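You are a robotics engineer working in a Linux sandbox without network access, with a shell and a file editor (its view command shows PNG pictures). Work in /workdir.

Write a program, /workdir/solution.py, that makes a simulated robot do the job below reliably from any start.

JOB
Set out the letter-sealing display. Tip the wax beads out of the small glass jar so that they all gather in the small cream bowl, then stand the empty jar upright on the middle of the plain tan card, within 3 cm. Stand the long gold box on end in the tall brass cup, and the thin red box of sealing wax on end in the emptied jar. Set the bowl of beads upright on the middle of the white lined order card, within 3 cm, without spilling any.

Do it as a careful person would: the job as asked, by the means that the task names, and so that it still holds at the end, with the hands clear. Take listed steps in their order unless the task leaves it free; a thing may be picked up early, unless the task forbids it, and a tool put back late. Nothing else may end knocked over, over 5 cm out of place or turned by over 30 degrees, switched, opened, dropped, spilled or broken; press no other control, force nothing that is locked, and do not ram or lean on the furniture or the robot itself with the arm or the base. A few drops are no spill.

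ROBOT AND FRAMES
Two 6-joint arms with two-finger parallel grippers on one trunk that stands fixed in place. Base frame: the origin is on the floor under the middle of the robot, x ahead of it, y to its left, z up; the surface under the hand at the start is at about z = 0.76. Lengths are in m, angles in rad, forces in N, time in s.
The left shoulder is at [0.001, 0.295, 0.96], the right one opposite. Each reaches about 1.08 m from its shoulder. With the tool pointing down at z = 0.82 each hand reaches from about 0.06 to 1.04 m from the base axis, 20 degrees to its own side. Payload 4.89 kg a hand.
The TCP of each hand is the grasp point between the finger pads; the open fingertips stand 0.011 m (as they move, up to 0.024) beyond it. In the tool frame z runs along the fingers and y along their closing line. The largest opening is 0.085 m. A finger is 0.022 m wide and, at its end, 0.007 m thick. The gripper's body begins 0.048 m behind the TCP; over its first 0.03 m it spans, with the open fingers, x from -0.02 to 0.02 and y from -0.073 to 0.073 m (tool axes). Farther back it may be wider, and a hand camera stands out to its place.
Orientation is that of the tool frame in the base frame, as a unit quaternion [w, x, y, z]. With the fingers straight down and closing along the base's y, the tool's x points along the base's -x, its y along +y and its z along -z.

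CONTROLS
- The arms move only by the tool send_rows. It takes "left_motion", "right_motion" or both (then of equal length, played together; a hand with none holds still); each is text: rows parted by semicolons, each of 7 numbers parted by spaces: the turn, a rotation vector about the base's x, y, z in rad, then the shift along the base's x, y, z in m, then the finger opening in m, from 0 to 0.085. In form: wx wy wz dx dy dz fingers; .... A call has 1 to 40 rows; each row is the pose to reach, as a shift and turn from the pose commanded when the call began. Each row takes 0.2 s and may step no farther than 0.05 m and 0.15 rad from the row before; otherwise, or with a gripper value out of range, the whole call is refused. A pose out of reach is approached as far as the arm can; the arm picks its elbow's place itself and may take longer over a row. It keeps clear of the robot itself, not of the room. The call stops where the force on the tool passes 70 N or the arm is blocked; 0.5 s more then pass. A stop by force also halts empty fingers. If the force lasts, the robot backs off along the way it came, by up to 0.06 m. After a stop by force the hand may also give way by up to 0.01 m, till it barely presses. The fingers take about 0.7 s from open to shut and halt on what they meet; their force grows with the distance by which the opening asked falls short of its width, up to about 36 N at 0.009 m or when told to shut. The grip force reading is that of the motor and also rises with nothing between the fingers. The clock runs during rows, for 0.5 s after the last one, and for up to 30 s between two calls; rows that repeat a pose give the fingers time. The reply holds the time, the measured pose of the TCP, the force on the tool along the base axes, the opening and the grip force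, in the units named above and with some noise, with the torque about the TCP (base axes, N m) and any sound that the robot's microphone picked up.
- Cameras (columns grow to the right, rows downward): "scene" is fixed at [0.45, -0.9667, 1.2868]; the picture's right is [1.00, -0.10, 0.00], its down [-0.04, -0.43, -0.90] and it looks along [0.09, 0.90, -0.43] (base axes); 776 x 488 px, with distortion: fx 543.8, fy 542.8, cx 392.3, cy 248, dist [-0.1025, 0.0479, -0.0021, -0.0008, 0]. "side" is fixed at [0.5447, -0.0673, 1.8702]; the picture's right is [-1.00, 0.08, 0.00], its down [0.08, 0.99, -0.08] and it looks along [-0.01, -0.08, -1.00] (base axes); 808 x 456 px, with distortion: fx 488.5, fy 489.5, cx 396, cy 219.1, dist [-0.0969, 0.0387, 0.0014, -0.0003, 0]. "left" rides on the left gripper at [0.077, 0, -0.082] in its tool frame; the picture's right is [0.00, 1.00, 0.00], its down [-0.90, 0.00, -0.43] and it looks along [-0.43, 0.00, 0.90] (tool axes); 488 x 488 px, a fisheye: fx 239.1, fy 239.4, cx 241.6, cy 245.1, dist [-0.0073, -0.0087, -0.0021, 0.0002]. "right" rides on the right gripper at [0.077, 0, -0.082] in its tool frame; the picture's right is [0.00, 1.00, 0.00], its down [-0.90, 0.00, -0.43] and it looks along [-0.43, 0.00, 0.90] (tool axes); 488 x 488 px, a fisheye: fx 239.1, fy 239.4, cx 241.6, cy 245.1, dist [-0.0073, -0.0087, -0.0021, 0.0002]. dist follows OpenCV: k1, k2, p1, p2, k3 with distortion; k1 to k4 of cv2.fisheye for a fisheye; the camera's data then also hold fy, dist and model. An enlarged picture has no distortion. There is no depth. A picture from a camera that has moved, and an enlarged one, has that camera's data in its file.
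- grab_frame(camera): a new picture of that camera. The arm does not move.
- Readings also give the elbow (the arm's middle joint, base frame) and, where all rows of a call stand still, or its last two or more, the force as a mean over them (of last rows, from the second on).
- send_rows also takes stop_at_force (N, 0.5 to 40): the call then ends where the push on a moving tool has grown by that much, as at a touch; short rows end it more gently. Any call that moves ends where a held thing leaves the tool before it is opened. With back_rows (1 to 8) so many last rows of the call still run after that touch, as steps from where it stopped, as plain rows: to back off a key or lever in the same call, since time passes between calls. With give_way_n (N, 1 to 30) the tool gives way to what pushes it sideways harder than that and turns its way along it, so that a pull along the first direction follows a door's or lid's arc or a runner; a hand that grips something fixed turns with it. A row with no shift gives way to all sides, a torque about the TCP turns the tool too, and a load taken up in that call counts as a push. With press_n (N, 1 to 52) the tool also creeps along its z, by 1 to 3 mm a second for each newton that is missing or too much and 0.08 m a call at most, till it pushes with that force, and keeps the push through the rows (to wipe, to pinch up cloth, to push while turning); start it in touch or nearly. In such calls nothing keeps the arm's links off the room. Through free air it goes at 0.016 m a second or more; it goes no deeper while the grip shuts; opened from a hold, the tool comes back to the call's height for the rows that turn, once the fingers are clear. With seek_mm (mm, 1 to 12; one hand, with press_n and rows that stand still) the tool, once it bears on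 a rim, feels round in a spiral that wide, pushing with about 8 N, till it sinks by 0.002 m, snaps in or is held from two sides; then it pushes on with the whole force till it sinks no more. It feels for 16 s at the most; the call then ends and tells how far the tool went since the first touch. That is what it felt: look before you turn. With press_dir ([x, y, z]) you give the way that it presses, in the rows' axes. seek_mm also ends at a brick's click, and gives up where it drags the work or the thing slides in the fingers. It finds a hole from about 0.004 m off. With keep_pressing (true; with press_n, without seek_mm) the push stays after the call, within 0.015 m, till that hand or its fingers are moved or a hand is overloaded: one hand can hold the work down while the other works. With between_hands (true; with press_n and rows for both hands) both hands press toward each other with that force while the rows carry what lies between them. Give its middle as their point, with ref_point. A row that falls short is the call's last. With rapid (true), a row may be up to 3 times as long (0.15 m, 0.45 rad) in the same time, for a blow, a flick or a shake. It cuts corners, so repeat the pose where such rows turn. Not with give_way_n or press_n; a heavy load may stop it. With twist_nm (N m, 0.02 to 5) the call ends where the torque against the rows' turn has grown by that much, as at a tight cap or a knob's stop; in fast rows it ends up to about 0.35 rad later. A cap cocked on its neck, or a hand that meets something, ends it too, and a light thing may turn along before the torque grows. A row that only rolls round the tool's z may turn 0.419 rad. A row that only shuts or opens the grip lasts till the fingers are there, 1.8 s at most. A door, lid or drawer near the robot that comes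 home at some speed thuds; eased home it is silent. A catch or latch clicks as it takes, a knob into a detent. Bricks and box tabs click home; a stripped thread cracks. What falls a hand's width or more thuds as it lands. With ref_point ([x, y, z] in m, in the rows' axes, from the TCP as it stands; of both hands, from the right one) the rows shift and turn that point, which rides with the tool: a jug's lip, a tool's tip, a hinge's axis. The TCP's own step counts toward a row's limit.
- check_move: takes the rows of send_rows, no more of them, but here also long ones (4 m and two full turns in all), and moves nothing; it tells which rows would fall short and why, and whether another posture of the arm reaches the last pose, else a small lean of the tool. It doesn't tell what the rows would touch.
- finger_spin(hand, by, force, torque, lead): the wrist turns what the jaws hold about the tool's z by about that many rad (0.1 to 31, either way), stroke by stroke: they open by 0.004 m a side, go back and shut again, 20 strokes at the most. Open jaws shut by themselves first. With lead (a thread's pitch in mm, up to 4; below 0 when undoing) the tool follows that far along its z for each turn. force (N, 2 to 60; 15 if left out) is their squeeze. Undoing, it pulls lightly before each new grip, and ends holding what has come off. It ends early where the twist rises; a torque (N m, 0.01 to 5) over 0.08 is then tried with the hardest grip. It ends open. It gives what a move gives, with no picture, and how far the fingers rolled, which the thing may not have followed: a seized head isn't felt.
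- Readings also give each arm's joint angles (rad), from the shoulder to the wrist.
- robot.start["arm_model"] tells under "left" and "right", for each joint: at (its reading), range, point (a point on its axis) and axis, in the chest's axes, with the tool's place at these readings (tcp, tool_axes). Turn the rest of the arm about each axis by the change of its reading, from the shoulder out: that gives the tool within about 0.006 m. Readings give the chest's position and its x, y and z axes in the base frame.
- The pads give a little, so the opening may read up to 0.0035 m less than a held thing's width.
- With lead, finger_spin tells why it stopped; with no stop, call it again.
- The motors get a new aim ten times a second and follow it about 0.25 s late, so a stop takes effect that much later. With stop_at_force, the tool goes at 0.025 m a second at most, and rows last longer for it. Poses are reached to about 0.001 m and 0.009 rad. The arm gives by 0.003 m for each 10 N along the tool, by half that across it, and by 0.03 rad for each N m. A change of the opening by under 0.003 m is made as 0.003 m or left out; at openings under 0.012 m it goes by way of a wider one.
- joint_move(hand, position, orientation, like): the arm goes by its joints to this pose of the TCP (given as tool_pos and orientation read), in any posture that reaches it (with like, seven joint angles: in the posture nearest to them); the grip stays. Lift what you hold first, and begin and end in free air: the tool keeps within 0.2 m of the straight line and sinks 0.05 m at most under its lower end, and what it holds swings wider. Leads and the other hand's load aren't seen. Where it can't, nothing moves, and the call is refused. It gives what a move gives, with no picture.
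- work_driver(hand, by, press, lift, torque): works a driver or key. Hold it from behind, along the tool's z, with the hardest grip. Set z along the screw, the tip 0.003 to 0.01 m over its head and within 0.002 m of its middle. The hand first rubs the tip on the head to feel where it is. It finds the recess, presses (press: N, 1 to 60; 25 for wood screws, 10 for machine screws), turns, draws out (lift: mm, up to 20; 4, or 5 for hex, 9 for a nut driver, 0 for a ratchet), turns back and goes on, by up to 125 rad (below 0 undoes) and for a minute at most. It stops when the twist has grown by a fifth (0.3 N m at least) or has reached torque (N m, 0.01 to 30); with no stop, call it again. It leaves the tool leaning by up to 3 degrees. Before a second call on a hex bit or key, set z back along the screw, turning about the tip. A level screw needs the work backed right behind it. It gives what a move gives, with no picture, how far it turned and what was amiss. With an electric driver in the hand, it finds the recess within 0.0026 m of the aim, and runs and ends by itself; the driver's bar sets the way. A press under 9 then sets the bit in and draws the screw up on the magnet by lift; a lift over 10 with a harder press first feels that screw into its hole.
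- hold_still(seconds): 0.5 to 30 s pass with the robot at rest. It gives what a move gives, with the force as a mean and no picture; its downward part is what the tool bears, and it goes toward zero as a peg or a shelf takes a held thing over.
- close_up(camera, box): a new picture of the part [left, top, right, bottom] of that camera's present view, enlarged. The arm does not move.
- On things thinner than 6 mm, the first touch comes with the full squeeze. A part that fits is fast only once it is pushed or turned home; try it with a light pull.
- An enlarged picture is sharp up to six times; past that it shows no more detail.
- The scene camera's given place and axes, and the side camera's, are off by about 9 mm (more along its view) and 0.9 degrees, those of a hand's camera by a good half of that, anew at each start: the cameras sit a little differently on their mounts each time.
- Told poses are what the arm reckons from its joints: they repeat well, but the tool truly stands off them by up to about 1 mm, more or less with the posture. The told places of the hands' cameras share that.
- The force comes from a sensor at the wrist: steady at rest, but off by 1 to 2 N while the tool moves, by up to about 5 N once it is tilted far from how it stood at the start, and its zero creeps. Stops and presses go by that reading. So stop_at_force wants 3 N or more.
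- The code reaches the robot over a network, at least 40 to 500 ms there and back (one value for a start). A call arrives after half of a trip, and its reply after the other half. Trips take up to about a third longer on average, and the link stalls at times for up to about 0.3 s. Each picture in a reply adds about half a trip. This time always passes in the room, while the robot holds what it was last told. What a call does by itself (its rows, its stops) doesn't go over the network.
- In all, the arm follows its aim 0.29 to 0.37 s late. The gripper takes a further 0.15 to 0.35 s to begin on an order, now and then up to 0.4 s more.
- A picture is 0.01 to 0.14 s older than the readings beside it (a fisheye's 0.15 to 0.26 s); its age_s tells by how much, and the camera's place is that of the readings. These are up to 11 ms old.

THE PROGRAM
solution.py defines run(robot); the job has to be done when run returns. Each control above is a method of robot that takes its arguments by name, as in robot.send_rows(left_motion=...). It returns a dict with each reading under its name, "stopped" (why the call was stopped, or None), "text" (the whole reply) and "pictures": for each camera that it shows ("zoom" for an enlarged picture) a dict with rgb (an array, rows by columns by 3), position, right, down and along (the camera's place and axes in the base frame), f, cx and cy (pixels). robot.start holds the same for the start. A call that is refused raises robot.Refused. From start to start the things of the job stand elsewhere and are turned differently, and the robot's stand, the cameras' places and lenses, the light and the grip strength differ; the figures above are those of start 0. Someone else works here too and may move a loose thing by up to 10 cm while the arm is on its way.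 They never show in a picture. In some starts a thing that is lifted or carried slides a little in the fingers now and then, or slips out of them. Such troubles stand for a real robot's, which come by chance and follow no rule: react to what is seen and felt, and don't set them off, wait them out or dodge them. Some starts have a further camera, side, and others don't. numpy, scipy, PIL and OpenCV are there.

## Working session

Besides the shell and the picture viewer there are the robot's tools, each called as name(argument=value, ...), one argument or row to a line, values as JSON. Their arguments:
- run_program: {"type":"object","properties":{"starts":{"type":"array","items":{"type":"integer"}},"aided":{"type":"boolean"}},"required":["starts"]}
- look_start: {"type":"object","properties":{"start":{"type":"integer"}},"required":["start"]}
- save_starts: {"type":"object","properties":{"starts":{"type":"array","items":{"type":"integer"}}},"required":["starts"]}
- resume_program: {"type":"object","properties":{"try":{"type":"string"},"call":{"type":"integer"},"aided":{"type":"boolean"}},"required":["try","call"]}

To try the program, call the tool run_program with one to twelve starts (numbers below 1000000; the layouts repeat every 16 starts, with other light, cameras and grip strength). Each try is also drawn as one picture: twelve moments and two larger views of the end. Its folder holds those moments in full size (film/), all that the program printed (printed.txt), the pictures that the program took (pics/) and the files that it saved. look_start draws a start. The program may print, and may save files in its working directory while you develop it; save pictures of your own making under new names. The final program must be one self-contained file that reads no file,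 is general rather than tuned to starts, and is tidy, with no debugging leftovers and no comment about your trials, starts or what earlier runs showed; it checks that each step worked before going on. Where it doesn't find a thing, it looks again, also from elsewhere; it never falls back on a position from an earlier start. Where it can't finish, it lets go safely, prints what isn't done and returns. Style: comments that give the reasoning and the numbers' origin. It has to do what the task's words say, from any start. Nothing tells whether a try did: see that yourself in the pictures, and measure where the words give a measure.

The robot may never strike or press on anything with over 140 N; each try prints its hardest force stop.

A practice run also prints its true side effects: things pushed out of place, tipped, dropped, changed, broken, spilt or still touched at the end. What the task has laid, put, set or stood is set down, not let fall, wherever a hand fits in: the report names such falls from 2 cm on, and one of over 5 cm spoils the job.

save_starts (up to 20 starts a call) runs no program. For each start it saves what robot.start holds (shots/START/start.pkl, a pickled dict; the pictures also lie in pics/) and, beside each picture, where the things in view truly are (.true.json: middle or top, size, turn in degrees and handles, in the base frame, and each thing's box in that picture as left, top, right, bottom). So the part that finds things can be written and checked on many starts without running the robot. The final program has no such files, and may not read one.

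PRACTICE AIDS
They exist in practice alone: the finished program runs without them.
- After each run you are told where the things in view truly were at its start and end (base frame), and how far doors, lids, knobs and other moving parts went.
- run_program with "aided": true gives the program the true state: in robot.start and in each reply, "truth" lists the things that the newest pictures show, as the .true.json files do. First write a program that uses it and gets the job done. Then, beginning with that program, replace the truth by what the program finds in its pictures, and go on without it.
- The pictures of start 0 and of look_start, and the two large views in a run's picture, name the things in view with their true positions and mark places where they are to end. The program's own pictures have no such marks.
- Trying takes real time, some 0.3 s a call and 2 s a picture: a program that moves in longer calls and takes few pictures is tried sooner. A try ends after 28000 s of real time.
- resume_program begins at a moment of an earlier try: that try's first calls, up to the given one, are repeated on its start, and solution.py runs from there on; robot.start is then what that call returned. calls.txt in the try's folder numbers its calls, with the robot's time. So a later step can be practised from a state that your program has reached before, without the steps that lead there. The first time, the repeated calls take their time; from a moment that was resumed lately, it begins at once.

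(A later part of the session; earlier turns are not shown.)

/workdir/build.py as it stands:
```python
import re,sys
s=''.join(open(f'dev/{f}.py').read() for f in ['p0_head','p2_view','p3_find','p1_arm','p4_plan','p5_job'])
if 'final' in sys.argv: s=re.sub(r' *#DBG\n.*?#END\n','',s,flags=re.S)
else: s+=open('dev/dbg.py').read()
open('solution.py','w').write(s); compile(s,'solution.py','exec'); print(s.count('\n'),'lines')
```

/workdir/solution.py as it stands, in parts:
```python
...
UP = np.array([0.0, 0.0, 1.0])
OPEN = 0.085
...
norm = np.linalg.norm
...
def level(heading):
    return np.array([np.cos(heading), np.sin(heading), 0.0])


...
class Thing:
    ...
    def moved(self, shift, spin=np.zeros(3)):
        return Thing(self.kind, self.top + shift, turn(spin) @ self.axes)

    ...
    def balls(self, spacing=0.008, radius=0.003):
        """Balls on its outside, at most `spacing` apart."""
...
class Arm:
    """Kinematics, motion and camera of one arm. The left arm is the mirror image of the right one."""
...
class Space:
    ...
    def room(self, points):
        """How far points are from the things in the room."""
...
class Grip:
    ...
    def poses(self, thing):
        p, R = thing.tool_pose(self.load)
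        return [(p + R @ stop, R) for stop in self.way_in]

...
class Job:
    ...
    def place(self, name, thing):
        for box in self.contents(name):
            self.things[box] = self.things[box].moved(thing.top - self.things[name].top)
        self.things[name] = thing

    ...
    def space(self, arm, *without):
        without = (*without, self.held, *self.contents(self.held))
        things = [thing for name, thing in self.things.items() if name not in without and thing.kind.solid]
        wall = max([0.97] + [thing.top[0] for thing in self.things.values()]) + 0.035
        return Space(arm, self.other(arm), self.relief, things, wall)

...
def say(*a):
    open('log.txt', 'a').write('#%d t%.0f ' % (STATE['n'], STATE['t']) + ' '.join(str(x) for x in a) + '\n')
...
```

View /workdir/v/a.png

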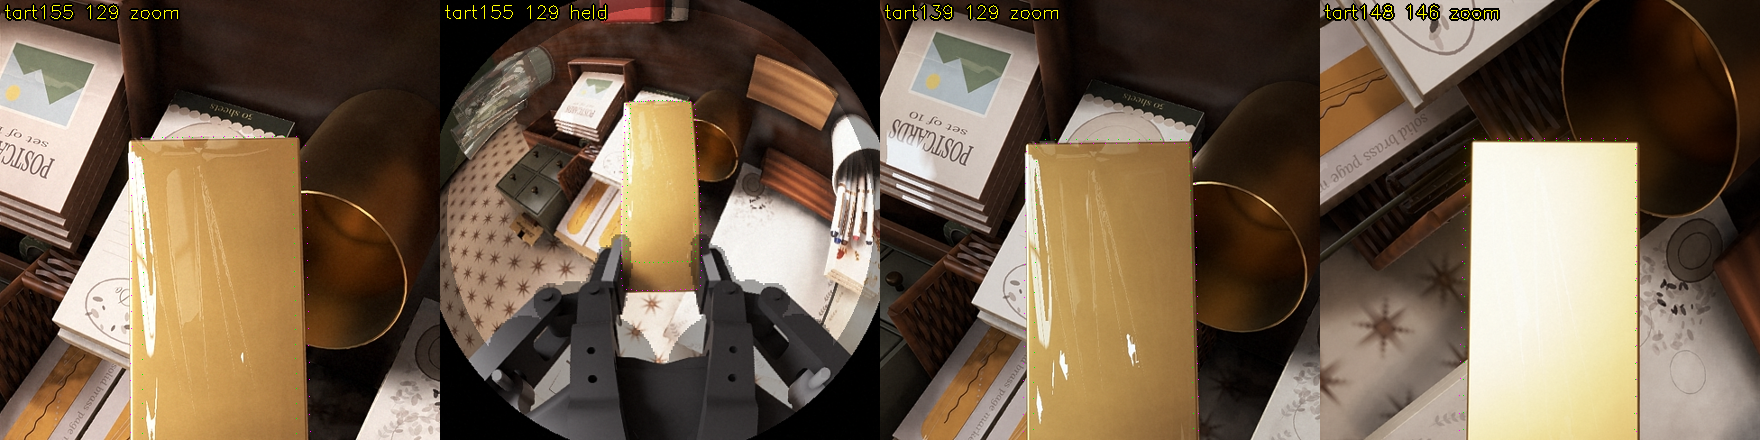

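```bash
cd /workdir && for f in 008_start0:138 011_start0:412 013_start6:213 014_start15:204; do r=${f%:*}; n=${f#*:}; echo "== $r"; grep -B3 -A7 "^#$n .*STOP" runs/$r/log.txt | cut -c1-130; done
```

```text
== 008_start0
#133 t263 spot red box [ 0.8863 -0.0272  0.783 ] 1.00 err[-0.7 -0.2 0.0] tilt 0
#135 t268 width 0.0140 35.4
#137 t270 held red box [ 0.8861 -0.0276  0.7828] 0.86 err[0.1 -0.6 -0.2] tilt 0 d[-0.1 0.7 -0.4] turn 0.6
#138 t272 STOP send_rows stopped in row 8 (right hand): the held thing left the tool; the commanded pose is now the measured one
#138 t272 end
== 011_start0
#407 t719 spot bowl [ 0.33   -0.1716  0.7845] 1.00 err[-0.0 -0.6 0.5] tilt 0
#409 t724 width 0.0032 31.7
#411 t725 held cream bowl [ 0.3282 -0.1745  0.7843] 0.63 err[-1.8 -3.5 0.3] tilt 0 prior err[-0.4 -0.3 0.1] tilt 0/0 d[-1.4 -3.3 0
#412 t727 STOP send_rows stopped in row 5 (right hand): the held thing left the tool; the commanded 
#412 t727 TROUBLE the right arm stopped: stopped in row 5 (right hand): the held thing left the tool; the commanded pose is now th
#414 t728 mishap bowl [ 0.3296 -0.1713  0.8063] 0.00 err[-0.4 -0.3 22.3] tilt 0
#414 t728 width 0.0000 28.7 [ 0.3804 -0.194   0.84  ]
#419 t736 left bowl [ 0.3296 -0.1713  0.8063] 0.00 err[-0.4 -0.3 22.3] tilt 0
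#424 t750 seek bowl [ 0.3293 -0.1707  0.7845] 1.00 err[-0.7 0.3 0.5] tilt 0
#426 t755 end
== 013_start6
#212 t365 held cream bowl [0.3195 0.1541 0.8055] err[1.5 0.1 -0.5] tilt 0/0 d0.0 turn 0.0
#212 t365 spot order card NONE s0.00
#212 t365 aim order card 0.1240 252.0000
#213 t368 STOP send_rows stopped in row 8 (right hand): the held thing left the tool; the commanded 
#213 t368 TROUBLE the right arm stopped: stopped in row 8 (right hand): the held thing left the tool; the commanded pose is now th
#215 t369 mishap bowl [0.4242 0.0981 0.8264] err[36.2 1.1 42.4] tilt 0
#215 t369 width 0.0000 24.9 [0.4322 0.0433 0.8606]
#221 t379 seek bowl [0.3887 0.0969 0.7845] err[0.7 -0.1 0.5] tilt 0 s0.95
#221 t379 grasp bowl cost 0.17 right head -72 lean 13 open 0.022 [0.4059 0.0441 0.8185]
#225 t384 spot bowl [0.3871 0.0963 0.7845] err[-0.9 -0.7 0.5] tilt 0 s1.00
#228 t388 spot bowl [0.3872 0.0962 0.7845] err[-0.8 -0.8 0.5] tilt 0 s1.00
== 014_start15
#203 t381 held cream bowl [0.2925 0.0398 0.8061] err[-0.5 0.8 18.1] tilt 7/0 d0.0 turn 0.0
#203 t381 spot order card [ 0.5565 -0.1409  0.7605] err[-143.5 -35.9 0.5] tilt 0 s0.00
#203 t381 aim order card 0.1423 252.0000
#204 t384 STOP send_rows stopped in row 7 (right hand): the held thing left the tool; the commanded 
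#204 t384 TROUBLE the right arm stopped: stopped in row 7 (right hand): the held thing left the tool; the commanded pose is now th
#206 t385 mishap bowl [0.3762 0.0124 0.8229] err[41.2 -11.6 38.9] tilt 0
#206 t385 width 0.0000 27.4 [ 0.3953 -0.0397  0.8569]
#212 t396 seek bowl [0.335  0.0235 0.7845] err[0.0 -0.5 0.5] tilt 0 s0.81
#215 t400 seek bowl [0.3348 0.0233 0.7845] err[-0.2 -0.7 0.5] tilt 0 s1.00
#215 t400 grasp bowl cost 0.20 right head -72 lean 13 open 0.022 [ 0.352  -0.0295  0.8185]
#219 t406 spot bowl [0.3339 0.023  0.7845] err[-1.1 -1.0 0.5] tilt 0 s1.00
```

```bash
cd /workdir && cat > dev/inj.py <<'EOF'


# DEV ONLY: made-up faults, to exercise the recoveries
import os, re, zlib
def inject(robot):
    m = re.search(r'start(\d+)', os.getcwd())
    seed = int(m.group(1)) if m else zlib.crc32(robot.start['pictures']['left']['rgb'].tobytes())
    rng = np.random.default_rng(seed)
    slip = SLIPS[seed % len(SLIPS)]
    moves = list(rng.choice(MOVES, 2, replace=False)) if MOVES else []
    say('INJECT', os.getcwd()[-20:], slip, moves)
    S = dict(slip=slip, count=0, job=None)
    def mislead(job, name):
        if name not in moves: return
        moves.remove(name); thing = job.things[name]; space = job.space(job.arms[0], name)
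        for _ in range(300):
            new = thing.moved(rng.uniform(0.03, 0.1) * level(rng.uniform(0, 6.3)), rng.uniform(-0.5, 0.5) * UP * (not thing.kind.round))
            pts = new.balls(0.01, 0)[:, :3] + (0 if thing.kind.solid else 0.01 * UP)
            if space.room(pts).min() > 0.015 and new.top[0] > 0.26:
                say('INJECT move', name, new.top - thing.top); job.place(name, new); return
    fetch, carry, play, take = Job.fetch, Job.carry, Arm.play, Job.take
    def fetch2(job, name, target):
        S['job'] = job; mislead(job, name); return fetch(job, name, target)
    def carry2(job, arm, target, *a):
        mislead(job, target); return carry(job, arm, target, *a)
    def play2(arm, poses, **options):
        job = S['job']
        if S['slip'] and arm.load and not options and norm(poses[-1][0] - arm.p) > 0.015 and len(poses) < 40:
            what = job.held + (' empty' if job.held == 'jar' and job.poured else '')
            if what == S['slip'][0]:
                S['count'] += 1
                if S['count'] == S['slip'][1]:
                    k = max(2, int(len(poses) * rng.uniform(0.3, 1.0))); S['slip'] = None
                    play(arm, poses[:k]); shut = arm.opening
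                    arm.opening = min(OPEN, arm.grip.width + 0.008); play(arm, [arm.pose] * 3); arm.opening = shut
                    say('INJECT slip', what, arm.p)
                    return 'the held thing left the tool (made up)'
        return play(arm, poses, **options)
    Job.fetch, Job.carry, Arm.play = fetch2, carry2, play2
_run2 = run
def run(robot):
    inject(robot); _run2(robot)
EOF
cat > ib.sh <<'EOF'
python build.py && cat dev/inj.py >> solution.py && echo "$1" >> solution.py
EOF
sh ib.sh "SLIPS=[('jar',1),('jar',2),('jar empty',1),('jar empty',2),('gold box',1),('gold box',2),('gold box',3),('red box',1),('red box',2),('red box',3),('bowl',2),('bowl',3)]; MOVES=list(KINDS)"; tail -2 solution.py
```

```text
1714 lines
    inject(robot); _run2(robot)
SLIPS=[('jar',1),('jar',2),('jar empty',1),('jar empty',2),('gold box',1),('gold box',2),('gold box',3),('red box',1),('red box',2),('red box',3),('bowl',2),('bowl',3)]; MOVES=list(KINDS)
```

run_program(
  starts=[168,169,170,171,172,173,174,175,176,177,178,179],
  aided=true,
)

```text
start 168: the program ran to its end; ended at 555 s after 281 calls; force stops 0; side effects: none; picture: runs/029_start168/film.png
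truly, at the start (base frame, m): wax bead jar middle [0.342, -0.199, 0.802], turned 172.0 degrees; small bowl middle [0.321, 0.051, 0.784], turned 70.0 degrees; kraft card middle [0.5, 0.08, 0.76], turned -93.0 degrees; gold sticker box middle [0.817, 0.133, 0.775], turned -92.0 degrees; brass cup top [0.974, -0.027, 0.764], turned -90.0 degrees; sealing wax box middle [0.812, 0.172, 0.783], turned -90.0 degrees; bead jar top [0.342, -0.199, 0.764], turned 172.0 degrees; order card middle [0.7, -0.155, 0.76], turned -88.0 degrees; sticker pack middle [0.582, 0.282, 0.825], turned -90.0 degrees; sticker pack middle [0.538, 0.305, 0.821], turned -90.0 degrees; sticker pack middle [0.524, 0.3, 0.819], turned -90.0 degrees; sticker pack middle [0.609, 0.284, 0.822], turned -90.0 degrees; sticker pack middle [0.496, 0.295, 0.817], turned -90.0 degrees; sticker pack middle [0.566, 0.298, 0.817], turned -90.0 degrees; sticker pack middle [0.595, 0.295, 0.819], turned -90.0 degrees; ink pad middle [0.54, -0.18, 0.768], turned -90.0 degrees
truly, at the end (base frame, m): wax bead jar middle [0.5, 0.081, 0.803], turned 46.0 degrees; small bowl middle [0.698, -0.155, 0.785], turned 21.0 degrees; kraft card middle [0.5, 0.08, 0.76], turned -93.0 degrees; gold sticker box middle [0.979, -0.027, 0.814], turned 101.0 degrees; brass cup top [0.974, -0.027, 0.764], turned -90.0 degrees; sealing wax box middle [0.5, 0.08, 0.819], turned 162.0 degrees; bead jar top [0.5, 0.081, 0.765], turned 46.0 degrees; order card middle [0.7, -0.155, 0.76], turned -88.0 degrees; wrapping cloth middle [0.339, -0.531, 0.76], its own corners [[0.183, -0.372, 0.761], [0.181, -0.675, 0.761], [0.485, -0.683, 0.761], [0.487, -0.381, 0.761]], 100% lying open; postal scale tare button middle [0.529, -0.605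, 0.779], slid to -0.0 (shut 0.0, open 0.002); sticker pack middle [0.496, 0.295, 0.817], turned -90.0 degrees; sticker pack middle [0.524, 0.3, 0.819], turned -90.0 degrees; sticker pack middle [0.538, 0.305, 0.821], turned -90.0 degrees; sticker pack middle [0.552, 0.313, 0.817], turned -90.0 degrees
truly, parts that move: stamp frame slides from 0 (shut) to 14 (open) mm: -0 at the start, -0 to -0 on the way, -0 at the end; postal scale tare button slides from 0 (shut) to 2 (open) mm: -0 at the start, -0 to -0 on the way, -0 at the end
Mishap: the left arm stopped: the held thing left the tool (made up)
Mishap: the left arm stopped: it fell short

start 169: the program ran to its end; ended at 544 s after 279 calls; force stops 0; side effects: none; picture: runs/029_start169/film.png
truly, at the start (base frame, m): wax bead jar middle [0.392, -0.202, 0.802], turned -23.0 degrees; small bowl middle [0.421, -0.02, 0.784], turned -84.0 degrees; kraft card middle [0.55, 0.08, 0.76], turned -93.0 degrees; gold sticker box middle [0.867, 0.133, 0.775], turned -92.0 degrees; brass cup top [1.024, -0.027, 0.764], turned -90.0 degrees; sealing wax box middle [0.862, 0.172, 0.783], turned -90.0 degrees; bead jar top [0.392, -0.202, 0.764], turned -23.0 degrees; order card middle [0.75, -0.155, 0.76], turned -88.0 degrees; sticker pack middle [0.632, 0.282, 0.825], turned -90.0 degrees; sticker pack middle [0.588, 0.305, 0.821], turned -90.0 degrees; sticker pack middle [0.574, 0.3, 0.819], turned -90.0 degrees; sticker pack middle [0.616, 0.298, 0.817], turned -90.0 degrees; sticker pack middle [0.659, 0.284, 0.822], turned -90.0 degrees; sticker pack middle [0.602, 0.313, 0.817], turned -90.0 degrees; sticker pack middle [0.645, 0.295, 0.819], turned -90.0 degrees; sticker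 pack middle [0.546, 0.295, 0.817], turned -90.0 degrees
truly, at the end (base frame, m): wax bead jar middle [0.549, 0.078, 0.803], turned -9.0 degrees; small bowl middle [0.751, -0.153, 0.785], turned -122.0 degrees; kraft card middle [0.55, 0.08, 0.76], turned -93.0 degrees; gold sticker box middle [1.029, -0.025, 0.814], turned 114.0 degrees; brass cup top [1.024, -0.027, 0.764], turned -90.0 degrees; sealing wax box middle [0.55, 0.079, 0.819], turned -162.0 degrees; bead jar top [0.549, 0.078, 0.765], turned -9.0 degrees; order card middle [0.75, -0.155, 0.76], turned -88.0 degrees; wrapping cloth middle [0.389, -0.531, 0.76], its own corners [[0.233, -0.372, 0.761], [0.231, -0.675, 0.761], [0.535, -0.683, 0.761], [0.537, -0.381, 0.761]], 100% lying open; sticker pack middle [0.546, 0.295, 0.817], turned -90.0 degrees
truly, parts that move: stamp frame slides from 0 (shut) to 14 (open) mm: -0 at the start, -0 to -0 on the way, -0 at the end; postal scale tare button slides from 0 (shut) to 2 (open) mm: -0 at the start, -0 to -0 on the way, -0 at the end
Mishap: the right arm stopped: the held thing left the tool (made up)
Mishap: the jar has slid in the fingers

start 170: the program ran to its end; ended at 536 s after 283 calls; force stops 0; side effects: bead jar tipped; picture: runs/029_start170/film.png
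truly, at the start (base frame, m): wax bead jar middle [0.308, -0.352, 0.802], turned -57.0 degrees; small bowl middle [0.456, -0.149, 0.784], turned -84.0 degrees; kraft card middle [0.55, -0.02, 0.76], turned -93.0 degrees; gold sticker box middle [0.866, -0.015, 0.775], turned -2.0 degrees; brass cup top [1.024, -0.127, 0.764], turned -90.0 degrees; sealing wax box middle [0.862, 0.072, 0.783], turned -90.0 degrees; bead jar top [0.308, -0.352, 0.764], turned -57.0 degrees; order card middle [0.75, -0.255, 0.76], turned -88.0 degrees; sticker pack middle [0.632, 0.182, 0.825], turned -90.0 degrees; sticker pack middle [0.588, 0.205, 0.821], turned -90.0 degrees; sticker pack middle [0.574, 0.2, 0.819], turned -90.0 degrees; sticker pack middle [0.546, 0.195, 0.817], turned -90.0 degrees; sticker pack middle [0.616, 0.198, 0.817], turned -90.0 degrees; sticker pack middle [0.602, 0.213, 0.817], turned -90.0 degrees; sticker pack middle [0.659, 0.184, 0.822], turned -90.0 degrees; sticker pack middle [0.645, 0.195, 0.819], turned -90.0 degrees
truly, at the end (base frame, m): wax bead jar middle [0.568, -0.144, 0.792], turned 0.0 degrees; small bowl middle [0.456, -0.149, 0.784], turned -84.0 degrees; kraft card middle [0.55, -0.02, 0.76], turned -93.0 degrees; gold sticker box middle [0.866, -0.015, 0.775], turned -2.0 degrees; brass cup top [1.024, -0.127, 0.764], turned -90.0 degrees; sealing wax box middle [0.862, 0.072, 0.783], turned -90.0 degrees; bead jar top [0.568, -0.183, 0.792], turned 0.0 degrees; order card middle [0.75, -0.255, 0.76], turned -88.0 degrees; wrapping cloth middle [0.389, -0.631, 0.76], its own corners [[0.233, -0.472, 0.761], [0.231, -0.775, 0.761], [0.535, -0.783, 0.761], [0.537, -0.481, 0.761]], 100% lying open
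truly, parts that move: stamp frame slides from 0 (shut) to 14 (open) mm: -0 at the start, -0 to -0 on the way, -0 at the end; postal scale tare button slides from 0 (shut) to 2 (open) mm: -0 at the start, -0 to -0 on the way, -0 at the end; top pink notebook cover turns from 0 (shut) to 180 (open) degrees: -0 at the start, -0 to -0 on the way, -0 at the end; bottom pink notebook cover turns from 0 (shut) to 180 (open) degrees: -0 at the start, -0 to -0 on the way, -0 at the end
Mishap: the right arm stopped: the held thing left the tool (made up)
Mishap: the jar isn't to be seen
Mishap: the jar isn't to be seen
Mishap: the jar isn't to be seen
Mishap: the jar isn't to be seen
Not done: jar to tan card, gold box to cup, red box to jar, bowl to order card, finding the jar

start 171: the program ran to its end; ended at 488 s after 274 calls; force stops 0; side effects: none; picture: runs/029_start171/film.png
truly, at the start (base frame, m): wax bead jar middle [0.387, -0.345, 0.802], turned 152.0 degrees; small bowl middle [0.344, -0.031, 0.784], turned 66.0 degrees; kraft card middle [0.5, 0.03, 0.76], turned -93.0 degrees; gold sticker box middle [0.81, -0.04, 0.775], turned 176.0 degrees; brass cup top [0.974, -0.077, 0.764], turned -90.0 degrees; sealing wax box middle [0.812, 0.122, 0.783], turned -90.0 degrees; bead jar top [0.387, -0.345, 0.764], turned 152.0 degrees; order card middle [0.7, -0.205, 0.76], turned -88.0 degrees; ink pad middle [0.54, -0.23, 0.768], turned -90.0 degrees; backing card middle [0.54, -0.36, 0.761], turned -92.0 degrees; sticker pack middle [0.496, 0.245, 0.817], turned -90.0 degrees; sticker pack middle [0.582, 0.232, 0.825], turned -90.0 degrees; sticker pack middle [0.524, 0.25, 0.819], turned -90.0 degrees; sticker pack middle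 [0.538, 0.255, 0.821], turned -90.0 degrees; sticker pack middle [0.566, 0.248, 0.817], turned -90.0 degrees; sticker pack middle [0.609, 0.234, 0.822], turned -90.0 degrees
truly, at the end (base frame, m): wax bead jar middle [0.5, 0.03, 0.803], turned 163.0 degrees; small bowl middle [0.7, -0.205, 0.785], turned 31.0 degrees; kraft card middle [0.499, 0.027, 0.76], turned -94.0 degrees; gold sticker box middle [0.983, -0.082, 0.814], turned 66.0 degrees; brass cup top [0.974, -0.077, 0.764], turned -90.0 degrees; sealing wax box middle [0.5, 0.029, 0.819], turned 162.0 degrees; bead jar top [0.5, 0.03, 0.765], turned 163.0 degrees; order card middle [0.7, -0.203, 0.76], turned -88.0 degrees; wrapping cloth middle [0.339, -0.581, 0.76], its own corners [[0.183, -0.422, 0.761], [0.181, -0.725, 0.761], [0.485, -0.733, 0.761], [0.487, -0.431, 0.761]], 100% lying open; postal scale tare button middle [0.529, -0.655, 0.779], slid to -0.0 (shut 0.0, open 0.002)
truly, parts that move: stamp frame slides from 0 (shut) to 14 (open) mm: -0 at the start, -0 to -0 on the way, -0 at the end; postal scale tare button slides from 0 (shut) to 2 (open) mm: -0 at the start, -0 to -0 on the way, -0 at the end; top pink notebook cover turns from 0 (shut) to 180 (open) degrees: -0 at the start, -0 to -0 on the way, -0 at the end
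Mishap: the jar isn't where it was
Mishap: the right arm stopped: the held thing left the tool (made up)

start 172: the program ran to its end; ended at 635 s after 284 calls; force stops 0; side effects: none; picture: runs/029_start172/film.png
truly, at the start (base frame, m): wax bead jar middle [0.277, -0.183, 0.802], turned 46.0 degrees; small bowl middle [0.291, -0.044, 0.784], turned 16.0 degrees; kraft card middle [0.5, 0.08, 0.76], turned -93.0 degrees; gold sticker box middle [0.817, 0.133, 0.775], turned -92.0 degrees; brass cup top [0.974, -0.027, 0.764], turned -90.0 degrees; sealing wax box middle [0.812, 0.172, 0.783], turned -90.0 degrees; bead jar top [0.277, -0.183, 0.764], turned 46.0 degrees; order card middle [0.7, -0.155, 0.76], turned -88.0 degrees; sticker pack middle [0.582, 0.282, 0.825], turned -90.0 degrees; sticker pack middle [0.609, 0.284, 0.822], turned -90.0 degrees; sticker pack middle [0.595, 0.295, 0.819], turned -90.0 degrees; sticker pack middle [0.538, 0.305, 0.821], turned -90.0 degrees; sticker pack middle [0.566, 0.298, 0.817], turned -90.0 degrees; sticker pack middle [0.524, 0.3, 0.819], turned -90.0 degrees; sticker pack middle [0.552, 0.313, 0.817], turned -90.0 degrees; sticker pack middle [0.496, 0.295, 0.817], turned -90.0 degrees
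truly, at the end (base frame, m): wax bead jar middle [0.502, 0.079, 0.803], turned -3.0 degrees; small bowl middle [0.699, -0.154, 0.785], turned -30.0 degrees; kraft card middle [0.5, 0.08, 0.76], turned -93.0 degrees; gold sticker box middle [0.981, -0.027, 0.814], turned 91.0 degrees; brass cup top [0.974, -0.027, 0.764], turned -90.0 degrees; sealing wax box middle [0.502, 0.08, 0.819], turned 162.0 degrees; bead jar top [0.502, 0.079, 0.765], turned -3.0 degrees; order card middle [0.7, -0.155, 0.76], turned -88.0 degrees; wrapping cloth middle [0.339, -0.531, 0.76], its own corners [[0.183, -0.372, 0.761], [0.181, -0.675, 0.761], [0.485, -0.683, 0.761], [0.487, -0.381, 0.761]], 100% lying open; postal scale tare button middle [0.529, -0.605, 0.779], slid to -0.0 (shut 0.0, open 0.002); sticker pack middle [0.496, 0.295, 0.817], turned -90.0 degrees; sticker pack middle [0.524, 0.3, 0.819], turned -90.0 degrees; sticker pack middle [0.538, 0.305, 0.821], turned -90.0 degrees; sticker pack middle [0.552, 0.313, 0.817], turned -90.0 degrees
truly, parts that move: stamp frame slides from 0 (shut) to 14 (open) mm: -0 at the start, -0 to -0 on the way, -0 at the end; postal scale tare button slides from 0 (shut) to 2 (open) mm: -0 at the start, -0 to -0 on the way, -0 at the end
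Mishap: the right arm stopped: the held thing left the tool (made up)

start 173: the program ran to its end; ended at 709 s after 365 calls; force stops 0; side effects: none; picture: runs/029_start173/film.png
truly, at the start (base frame, m): wax bead jar middle [0.266, -0.093, 0.802], turned 160.0 degrees; small bowl middle [0.38, -0.084, 0.784], turned -2.0 degrees; kraft card middle [0.5, 0.08, 0.76], turned -93.0 degrees; gold sticker box middle [0.817, 0.133, 0.775], turned -92.0 degrees; brass cup top [0.974, -0.027, 0.764], turned -90.0 degrees; sealing wax box middle [0.812, 0.172, 0.783], turned -90.0 degrees; bead jar top [0.266, -0.093, 0.764], turned 160.0 degrees; order card middle [0.7, -0.155, 0.76], turned -88.0 degrees; sticker pack middle [0.582, 0.282, 0.825], turned -90.0 degrees; sticker pack middle [0.609, 0.284, 0.822], turned -90.0 degrees; sticker pack middle [0.538, 0.305, 0.821], turned -90.0 degrees; sticker pack middle [0.524, 0.3, 0.819], turned -90.0 degrees; sticker pack middle [0.566, 0.298, 0.817], turned -90.0 degrees; sticker pack middle [0.496, 0.295, 0.817], turned -90.0 degrees; sticker pack middle [0.595, 0.295, 0.819], turned -90.0 degrees; sticker pack middle [0.552, 0.313, 0.817], turned -90.0 degrees
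truly, at the end (base frame, m): wax bead jar middle [0.504, 0.08, 0.803], turned 171.0 degrees; small bowl middle [0.7, -0.153, 0.785], turned -42.0 degrees; kraft card middle [0.5, 0.08, 0.76], turned -93.0 degrees; gold sticker box middle [0.982, -0.027, 0.814], turned 88.0 degrees; brass cup top [0.974, -0.027, 0.764], turned -90.0 degrees; sealing wax box middle [0.505, 0.079, 0.819], turned -162.0 degrees; bead jar top [0.504, 0.08, 0.765], turned 171.0 degrees; order card middle [0.7, -0.155, 0.76], turned -88.0 degrees; wrapping cloth middle [0.339, -0.531, 0.76], its own corners [[0.183, -0.372, 0.761], [0.181, -0.675, 0.761], [0.485, -0.683, 0.761], [0.487, -0.381, 0.761]], 100% lying open; postal scale tare button middle [0.529, -0.605, 0.779], slid to -0.0 (shut 0.0, open 0.002); sticker pack middle [0.496, 0.295, 0.817], turned -90.0 degrees; sticker pack middle [0.524, 0.3, 0.819], turned -90.0 degrees; sticker pack middle [0.538, 0.305, 0.821], turned -90.0 degrees; sticker pack middle [0.552, 0.313, 0.817], turned -90.0 degrees
truly, parts that move: stamp frame slides from 0 (shut) to 14 (open) mm: -0 at the start, -0 to -0 on the way, -0 at the end; postal scale tare button slides from 0 (shut) to 2 (open) mm: -0 at the start, -0 to -0 on the way, -0 at the end
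Mishap: the jar isn't where it was
Mishap: the right arm stopped: the held thing left the tool (made up)

start 174: the program ran to its end; ended at 886 s after 348 calls; force stops 0; side effects: none; picture: runs/029_start174/film.png
truly, at the start (base frame, m): wax bead jar middle [0.468, -0.075, 0.802], turned 6.0 degrees; small bowl middle [0.341, -0.002, 0.784], turned -25.0 degrees; kraft card middle [0.55, 0.13, 0.76], turned -93.0 degrees; gold sticker box middle [0.859, 0.02, 0.775], turned -179.0 degrees; brass cup top [0.951, -0.032, 0.764], turned 179.0 degrees; sealing wax box middle [0.862, 0.222, 0.783], turned -90.0 degrees; bead jar top [0.468, -0.075, 0.764], turned 6.0 degrees; order card middle [0.75, -0.105, 0.76], turned -88.0 degrees; sticker pack middle [0.546, 0.345, 0.817], turned -90.0 degrees; ink pad middle [0.59, -0.13, 0.768], turned -90.0 degrees; sticker pack middle [0.574, 0.35, 0.819], turned -90.0 degrees; sticker pack middle [0.588, 0.355, 0.821], turned -90.0 degrees; sticker pack middle [0.632, 0.332, 0.825], turned -90.0 degrees; backing card middle [0.59, -0.26, 0.761], turned -92.0 degrees; sticker pack middle [0.616, 0.348, 0.817], turned -90.0 degrees; sticker pack middle [0.602, 0.363, 0.817], turned -90.0 degrees
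truly, at the end (base frame, m): wax bead jar middle [0.549, 0.13, 0.803], turned 101.0 degrees; small bowl middle [0.341, -0.002, 0.784], turned -25.0 degrees; kraft card middle [0.55, 0.13, 0.76], turned -93.0 degrees; gold sticker box middle [0.939, -0.032, 0.814], turned 90.0 degrees; brass cup top [0.951, -0.032, 0.764], turned 179.0 degrees; sealing wax box middle [0.862, 0.222, 0.783], turned -90.0 degrees; bead jar top [0.549, 0.13, 0.765], turned 101.0 degrees; order card middle [0.75, -0.105, 0.76], turned -88.0 degrees; wrapping cloth middle [0.389, -0.481, 0.76], its own corners [[0.233, -0.322, 0.761], [0.231, -0.625, 0.761], [0.535, -0.633, 0.761], [0.537, -0.331, 0.761]], 100% lying open; sticker pack middle [0.546, 0.345, 0.817], turned -90.0 degrees; sticker pack middle [0.574, 0.35, 0.819], turned -90.0 degrees; postal scale tare button middle [0.579, -0.555, 0.779], slid to -0.0 (shut 0.0, open 0.002); sticker pack middle [0.588, 0.355, 0.821], turned -90.0 degrees; sticker pack middle [0.602, 0.363, 0.817], turned -90.0 degrees
truly, parts that move: postal scale tare button slides from 0 (shut) to 2 (open) mm: -0 at the start, -0 to -0 on the way, -0 at the end; stamp frame slides from 0 (shut) to 14 (open) mm: -0 at the start, -0 to -0 on the way, -0 at the end; light switch turns from -4 (shut) to 4 (open) degrees: -4.5 at the start, -4.5 to -4.5 on the way, -4.5 at the end
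Mishap: the left arm stopped: the held thing left the tool (made up)
Mishap: the gold box isn't to be seen
Mishap: there is no room to take the gold box
Mishap: the gold box isn't where it was
Mishap: the gold box isn't to be seen
Mishap: the gold box isn't to be seen
Mishap: the gold box isn't to be seen
Not done: gold box to cup, red box to jar, bowl to order card, finding the gold box

start 175: the program ran to its end; ended at 541 s after 315 calls; force stops 0; side effects: none; picture: runs/029_start175/film.png
truly, at the start (base frame, m): wax bead jar middle [0.402, -0.22, 0.802], turned 37.0 degrees; small bowl middle [0.294, 0.041, 0.784], turned -77.0 degrees; kraft card middle [0.5, 0.13, 0.76], turned -93.0 degrees; gold sticker box middle [0.817, 0.183, 0.775], turned -92.0 degrees; brass cup top [0.974, 0.023, 0.764], turned -90.0 degrees; sealing wax box middle [0.804, 0.065, 0.783], turned -4.0 degrees; bead jar top [0.402, -0.22, 0.764], turned 37.0 degrees; order card middle [0.7, -0.105, 0.76], turned -88.0 degrees; sticker pack middle [0.582, 0.332, 0.825], turned -90.0 degrees; sticker pack middle [0.538, 0.355, 0.821], turned -90.0 degrees; sticker pack middle [0.524, 0.35, 0.819], turned -90.0 degrees; sticker pack middle [0.609, 0.334, 0.822], turned -90.0 degrees; sticker pack middle [0.566, 0.348, 0.817], turned -90.0 degrees; sticker pack middle [0.496, 0.345, 0.817], turned -90.0 degrees; sticker pack middle [0.595, 0.345, 0.819], turned -90.0 degrees; sticker pack middle [0.552, 0.363, 0.817], turned -90.0 degrees
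truly, at the end (base frame, m): wax bead jar middle [0.5, 0.132, 0.803], turned -35.0 degrees; small bowl middle [0.701, -0.104, 0.785], turned -126.0 degrees; kraft card middle [0.5, 0.13, 0.76], turned -93.0 degrees; gold sticker box middle [0.983, 0.026, 0.814], turned 102.0 degrees; brass cup top [0.974, 0.023, 0.764], turned -90.0 degrees; sealing wax box middle [0.502, 0.131, 0.819], turned -6.0 degrees; bead jar top [0.5, 0.132, 0.765], turned -35.0 degrees; order card middle [0.7, -0.105, 0.76], turned -88.0 degrees; wrapping cloth middle [0.339, -0.481, 0.76], its own corners [[0.183, -0.322, 0.761], [0.181, -0.625, 0.761], [0.485, -0.633, 0.761], [0.487, -0.331, 0.761]], 100% lying open; sticker pack middle [0.496, 0.345, 0.817], turned -90.0 degrees; sticker pack middle [0.524, 0.35, 0.819], turned -90.0 degrees; postal scale tare button middle [0.529, -0.555, 0.779], slid to -0.0 (shut 0.0, open 0.002); sticker pack middle [0.538, 0.355, 0.821], turned -90.0 degrees; sticker pack middle [0.552, 0.363, 0.817], turned -90.0 degrees; sticker pack middle [0.566, 0.348, 0.817], turned -90.0 degrees; sticker pack middle [0.582, 0.332, 0.825], turned -90.0 degrees
truly, parts that move: stamp frame slides from 0 (shut) to 14 (open) mm: -0 at the start, -0 to -0 on the way, -0 at the end; postal scale tare button slides from 0 (shut) to 2 (open) mm: -0 at the start, -0 to -0 on the way, -0 at the end
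Mishap: the left arm stopped: the held thing left the tool (made up)

start 176: the program ran to its end; ended at 373 s after 186 calls; force stops 0; side effects: none; picture: runs/029_start176/film.png
truly, at the start (base frame, m): wax bead jar middle [0.408, -0.303, 0.802], turned 60.0 degrees; small bowl middle [0.336, -0.167, 0.784], turned 77.0 degrees; kraft card middle [0.55, 0.03, 0.76], turned -93.0 degrees; gold sticker box middle [0.867, 0.083, 0.775], turned -92.0 degrees; brass cup top [1.024, -0.077, 0.764], turned -90.0 degrees; sealing wax box middle [0.887, -0.027, 0.783], turned 7.0 degrees; bead jar top [0.408, -0.303, 0.764], turned 60.0 degrees; order card middle [0.75, -0.205, 0.76], turned -88.0 degrees; sticker pack middle [0.632, 0.232, 0.825], turned -90.0 degrees; backing card middle [0.59, -0.36, 0.761], turned -92.0 degrees; ink pad middle [0.59, -0.23, 0.768], turned -90.0 degrees; sticker pack middle [0.546, 0.245, 0.817], turned -90.0 degrees; sticker pack middle [0.574, 0.25, 0.819], turned -90.0 degrees; sticker pack middle [0.588, 0.255, 0.821], turned -90.0 degrees; sticker pack middle [0.616, 0.248, 0.817], turned -90.0 degrees; sticker pack middle [0.659, 0.234, 0.822], turned -90.0 degrees
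truly, at the end (base frame, m): wax bead jar middle [0.55, 0.03, 0.803], turned 58.0 degrees; small bowl middle [0.336, -0.167, 0.784], turned 77.0 degrees; kraft card middle [0.55, 0.03, 0.76], turned -93.0 degrees; gold sticker box middle [1.03, -0.076, 0.814], turned 101.0 degrees; brass cup top [1.024, -0.077, 0.764], turned -90.0 degrees; sealing wax box middle [0.803, -0.081, 0.827], turned 1.0 degrees; bead jar top [0.55, 0.03, 0.765], turned 58.0 degrees; order card middle [0.75, -0.205, 0.76], turned -88.0 degrees; self inking stamp middle [0.87, -0.18, 0.808], turned -90.0 degrees; greeting card box middle [0.749, -0.048, 0.793], turned -90.0 degrees; greeting card box middle [0.749, -0.048, 0.771], turned -90.0 degrees; stamp frame middle [0.87, -0.18, 0.781], slid to -0.0 (shut 0.0, open 0.014); paper rose middle [1.109, -0.1, 0.932], turned -87.0 degrees; greeting card box middle [0.733, 0.071, 0.793], turned -90.0 degrees; black ink pen middle [0.98, 0.084, 0.836], turned -91.0 degrees; wooden stamp block middle [0.943, 0.0, 0.77], turned -89.0 degrees
truly, parts that move: stamp frame slides from 0 (shut) to 14 (open) mm: -0 at the start, -0 to -0 on the way, -0 at the end; postal scale tare button slides from 0 (shut) to 2 (open) mm: -0 at the start, -0 to -0 on the way, -0 at the end
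Mishap: the red box isn't where it was
Mishap: the red box isn't where it was
Mishap: the right arm stopped: the held thing left the tool (made up)
Mishap: the right arm doesn't reach that far
Mishap: the right arm doesn't reach that far
Mishap: the right arm doesn't reach that far
Mishap: the right arm doesn't reach that far
Mishap: the right arm doesn't reach that far
Not done: red box to jar, bowl to order card, finding the red box

start 177: the program ran to its end; ended at 922 s after 408 calls; force stops 0; side effects: none; picture: runs/029_start177/film.png
truly, at the start (base frame, m): wax bead jar middle [0.372, -0.21, 0.802], turned 49.0 degrees; small bowl middle [0.371, 0.079, 0.784], turned 124.0 degrees; kraft card middle [0.5, 0.08, 0.76], turned -93.0 degrees; gold sticker box middle [0.817, 0.133, 0.775], turned -92.0 degrees; brass cup top [0.974, -0.027, 0.764], turned -90.0 degrees; sealing wax box middle [0.812, 0.172, 0.783], turned -90.0 degrees; bead jar top [0.372, -0.21, 0.764], turned 49.0 degrees; order card middle [0.7, -0.155, 0.76], turned -88.0 degrees; sticker pack middle [0.524, 0.3, 0.819], turned -90.0 degrees; sticker pack middle [0.496, 0.295, 0.817], turned -90.0 degrees; sticker pack middle [0.538, 0.305, 0.821], turned -90.0 degrees; sticker pack middle [0.582, 0.282, 0.825], turned -90.0 degrees; sticker pack middle [0.552, 0.313, 0.817], turned -90.0 degrees; sticker pack middle [0.566, 0.298, 0.817], turned -90.0 degrees; sticker pack middle [0.595, 0.295, 0.819], turned -90.0 degrees; sticker pack middle [0.609, 0.284, 0.822], turned -90.0 degrees
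truly, at the end (base frame, m): wax bead jar middle [0.499, 0.08, 0.803], turned 37.0 degrees; small bowl middle [0.371, 0.079, 0.784], turned 124.0 degrees; kraft card middle [0.5, 0.08, 0.76], turned -93.0 degrees; gold sticker box middle [0.977, -0.025, 0.814], turned 137.0 degrees; brass cup top [0.974, -0.027, 0.764], turned -90.0 degrees; sealing wax box middle [0.673, 0.207, 0.817], turned -91.0 degrees; bead jar top [0.499, 0.08, 0.765], turned 37.0 degrees; order card middle [0.7, -0.155, 0.76], turned -88.0 degrees; wrapping cloth middle [0.339, -0.531, 0.76], its own corners [[0.183, -0.372, 0.761], [0.181, -0.675, 0.761], [0.485, -0.683, 0.761], [0.487, -0.381, 0.761]], 100% lying open; sticker pack middle [0.496, 0.295, 0.817], turned -90.0 degrees; sticker pack middle [0.524, 0.3, 0.819], turned -90.0 degrees; sticker pack middle [0.538, 0.305, 0.821], turned -90.0 degrees; sticker pack middle [0.552, 0.313, 0.817], turned -90.0 degrees
truly, parts that move: stamp frame slides from 0 (shut) to 14 (open) mm: -0 at the start, -0 to -0 on the way, -0 at the end; postal scale tare button slides from 0 (shut) to 2 (open) mm: -0 at the start, -0 to -0 on the way, -0 at the end
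Mishap: the right arm stopped: the held thing left the tool (made up)
Mishap: the red box isn't to be seen
Mishap: the red box isn't where it was
Mishap: the red box isn't to be seen
Mishap: the red box isn't to be seen
Mishap: the red box isn't to be seen
Not done: red box to jar, bowl to order card, finding the red box

start 178: the program ran to its end; ended at 547 s after 288 calls; force stops 0; side effects: none; picture: runs/029_start178/film.png
truly, at the start (base frame, m): wax bead jar middle [0.375, -0.347, 0.802], turned -123.0 degrees; small bowl middle [0.337, -0.056, 0.784], turned -24.0 degrees; kraft card middle [0.5, 0.03, 0.76], turned -93.0 degrees; gold sticker box middle [0.817, 0.083, 0.775], turned -92.0 degrees; brass cup top [0.974, -0.077, 0.764], turned -90.0 degrees; sealing wax box middle [0.812, 0.122, 0.783], turned -90.0 degrees; bead jar top [0.375, -0.347, 0.764], turned -123.0 degrees; order card middle [0.7, -0.205, 0.76], turned -88.0 degrees; sticker pack middle [0.582, 0.232, 0.825], turned -90.0 degrees; sticker pack middle [0.609, 0.234, 0.822], turned -90.0 degrees; sticker pack middle [0.538, 0.255, 0.821], turned -90.0 degrees; sticker pack middle [0.595, 0.245, 0.819], turned -90.0 degrees; sticker pack middle [0.524, 0.25, 0.819], turned -90.0 degrees; sticker pack middle [0.566, 0.248, 0.817], turned -90.0 degrees; sticker pack middle [0.496, 0.245, 0.817], turned -90.0 degrees; sticker pack middle [0.552, 0.263, 0.817], turned -90.0 degrees
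truly, at the end (base frame, m): wax bead jar middle [0.499, 0.028, 0.803], turned -150.0 degrees; small bowl middle [0.699, -0.206, 0.785], turned -72.0 degrees; kraft card middle [0.5, 0.03, 0.76], turned -93.0 degrees; gold sticker box middle [0.978, -0.076, 0.814], turned 101.0 degrees; brass cup top [0.974, -0.077, 0.764], turned -90.0 degrees; sealing wax box middle [0.498, 0.027, 0.819], turned 162.0 degrees; bead jar top [0.499, 0.028, 0.765], turned -150.0 degrees; order card middle [0.7, -0.205, 0.76], turned -88.0 degrees; wrapping cloth middle [0.339, -0.581, 0.76], its own corners [[0.183, -0.422, 0.761], [0.181, -0.725, 0.761], [0.485, -0.733, 0.761], [0.487, -0.431, 0.761]], 100% lying open; postal scale tare button middle [0.529, -0.655, 0.779], slid to -0.0 (shut 0.0, open 0.002)
truly, parts that move: stamp frame slides from 0 (shut) to 14 (open) mm: -0 at the start, -0 to -0 on the way, -0 at the end; postal scale tare button slides from 0 (shut) to 2 (open) mm: -0 at the start, -0 to -0 on the way, -0 at the end; top pink notebook cover turns from 0 (shut) to 180 (open) degrees: -0 at the start, -0 to -0 on the way, -0 at the end
Mishap: the right arm stopped: stopped in row 7 (right hand): the held thing left the tool; the commanded pose is now the measured one
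Mishap: the right arm stopped: the held thing left the tool (made up)

start 179: the program ran to its end; ended at 442 s after 251 calls; force stops 0; side effects: none; picture: runs/029_start179/film.png
truly, at the start (base frame, m): wax bead jar middle [0.398, -0.371, 0.802], turned -176.0 degrees; small bowl middle [0.376, -0.196, 0.784], turned -156.0 degrees; kraft card middle [0.55, -0.02, 0.76], turned -93.0 degrees; gold sticker box middle [0.87, -0.053, 0.775], turned 6.0 degrees; brass cup top [1.024, -0.127, 0.764], turned -90.0 degrees; sealing wax box middle [0.862, 0.072, 0.783], turned -90.0 degrees; bead jar top [0.398, -0.371, 0.764], turned -176.0 degrees; order card middle [0.75, -0.255, 0.76], turned -88.0 degrees; sticker pack middle [0.632, 0.182, 0.825], turned -90.0 degrees; sticker pack middle [0.546, 0.195, 0.817], turned -90.0 degrees; sticker pack middle [0.574, 0.2, 0.819], turned -90.0 degrees; sticker pack middle [0.588, 0.205, 0.821], turned -90.0 degrees; sticker pack middle [0.616, 0.198, 0.817], turned -90.0 degrees; sticker pack middle [0.602, 0.213, 0.817], turned -90.0 degrees; sticker pack middle [0.659, 0.184, 0.822], turned -90.0 degrees; sticker pack middle [0.645, 0.195, 0.819], turned -90.0 degrees
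truly, at the end (base frame, m): wax bead jar middle [0.55, -0.02, 0.803], turned -164.0 degrees; small bowl middle [0.751, -0.255, 0.785], turned -175.0 degrees; kraft card middle [0.55, -0.02, 0.76], turned -93.0 degrees; gold sticker box middle [1.031, -0.126, 0.814], turned 101.0 degrees; brass cup top [1.024, -0.127, 0.764], turned -90.0 degrees; sealing wax box middle [0.551, -0.02, 0.819], turned -150.0 degrees; bead jar top [0.55, -0.02, 0.765], turned -164.0 degrees; order card middle [0.75, -0.255, 0.76], turned -88.0 degrees; wrapping cloth middle [0.389, -0.631, 0.76], its own corners [[0.233, -0.472, 0.761], [0.231, -0.775, 0.761], [0.535, -0.783, 0.761], [0.537, -0.481, 0.761]], 100% lying open
truly, parts that move: wrapping drawer slides from 0 (shut) to 300 (open) mm: 0 at the start, 0 to 0 on the way, 0 at the end; stamp frame slides from 0 (shut) to 14 (open) mm: -0 at the start, -0 to -0 on the way, -0 at the end; postal scale tare button slides from 0 (shut) to 2 (open) mm: -0 at the start, -0 to -0 on the way, -0 at the end; top pink notebook cover turns from 0 (shut) to 180 (open) degrees: -0 at the start, -0 to -0 on the way, -0 at the end; tape drawer slides from 0 (shut) to 300 (open) mm: 0 at the start, 0 to 0 on the way, 0 at the end
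Mishap: the gold box isn't where it was
Mishap: the right arm stopped: the held thing left the tool (made up)
```

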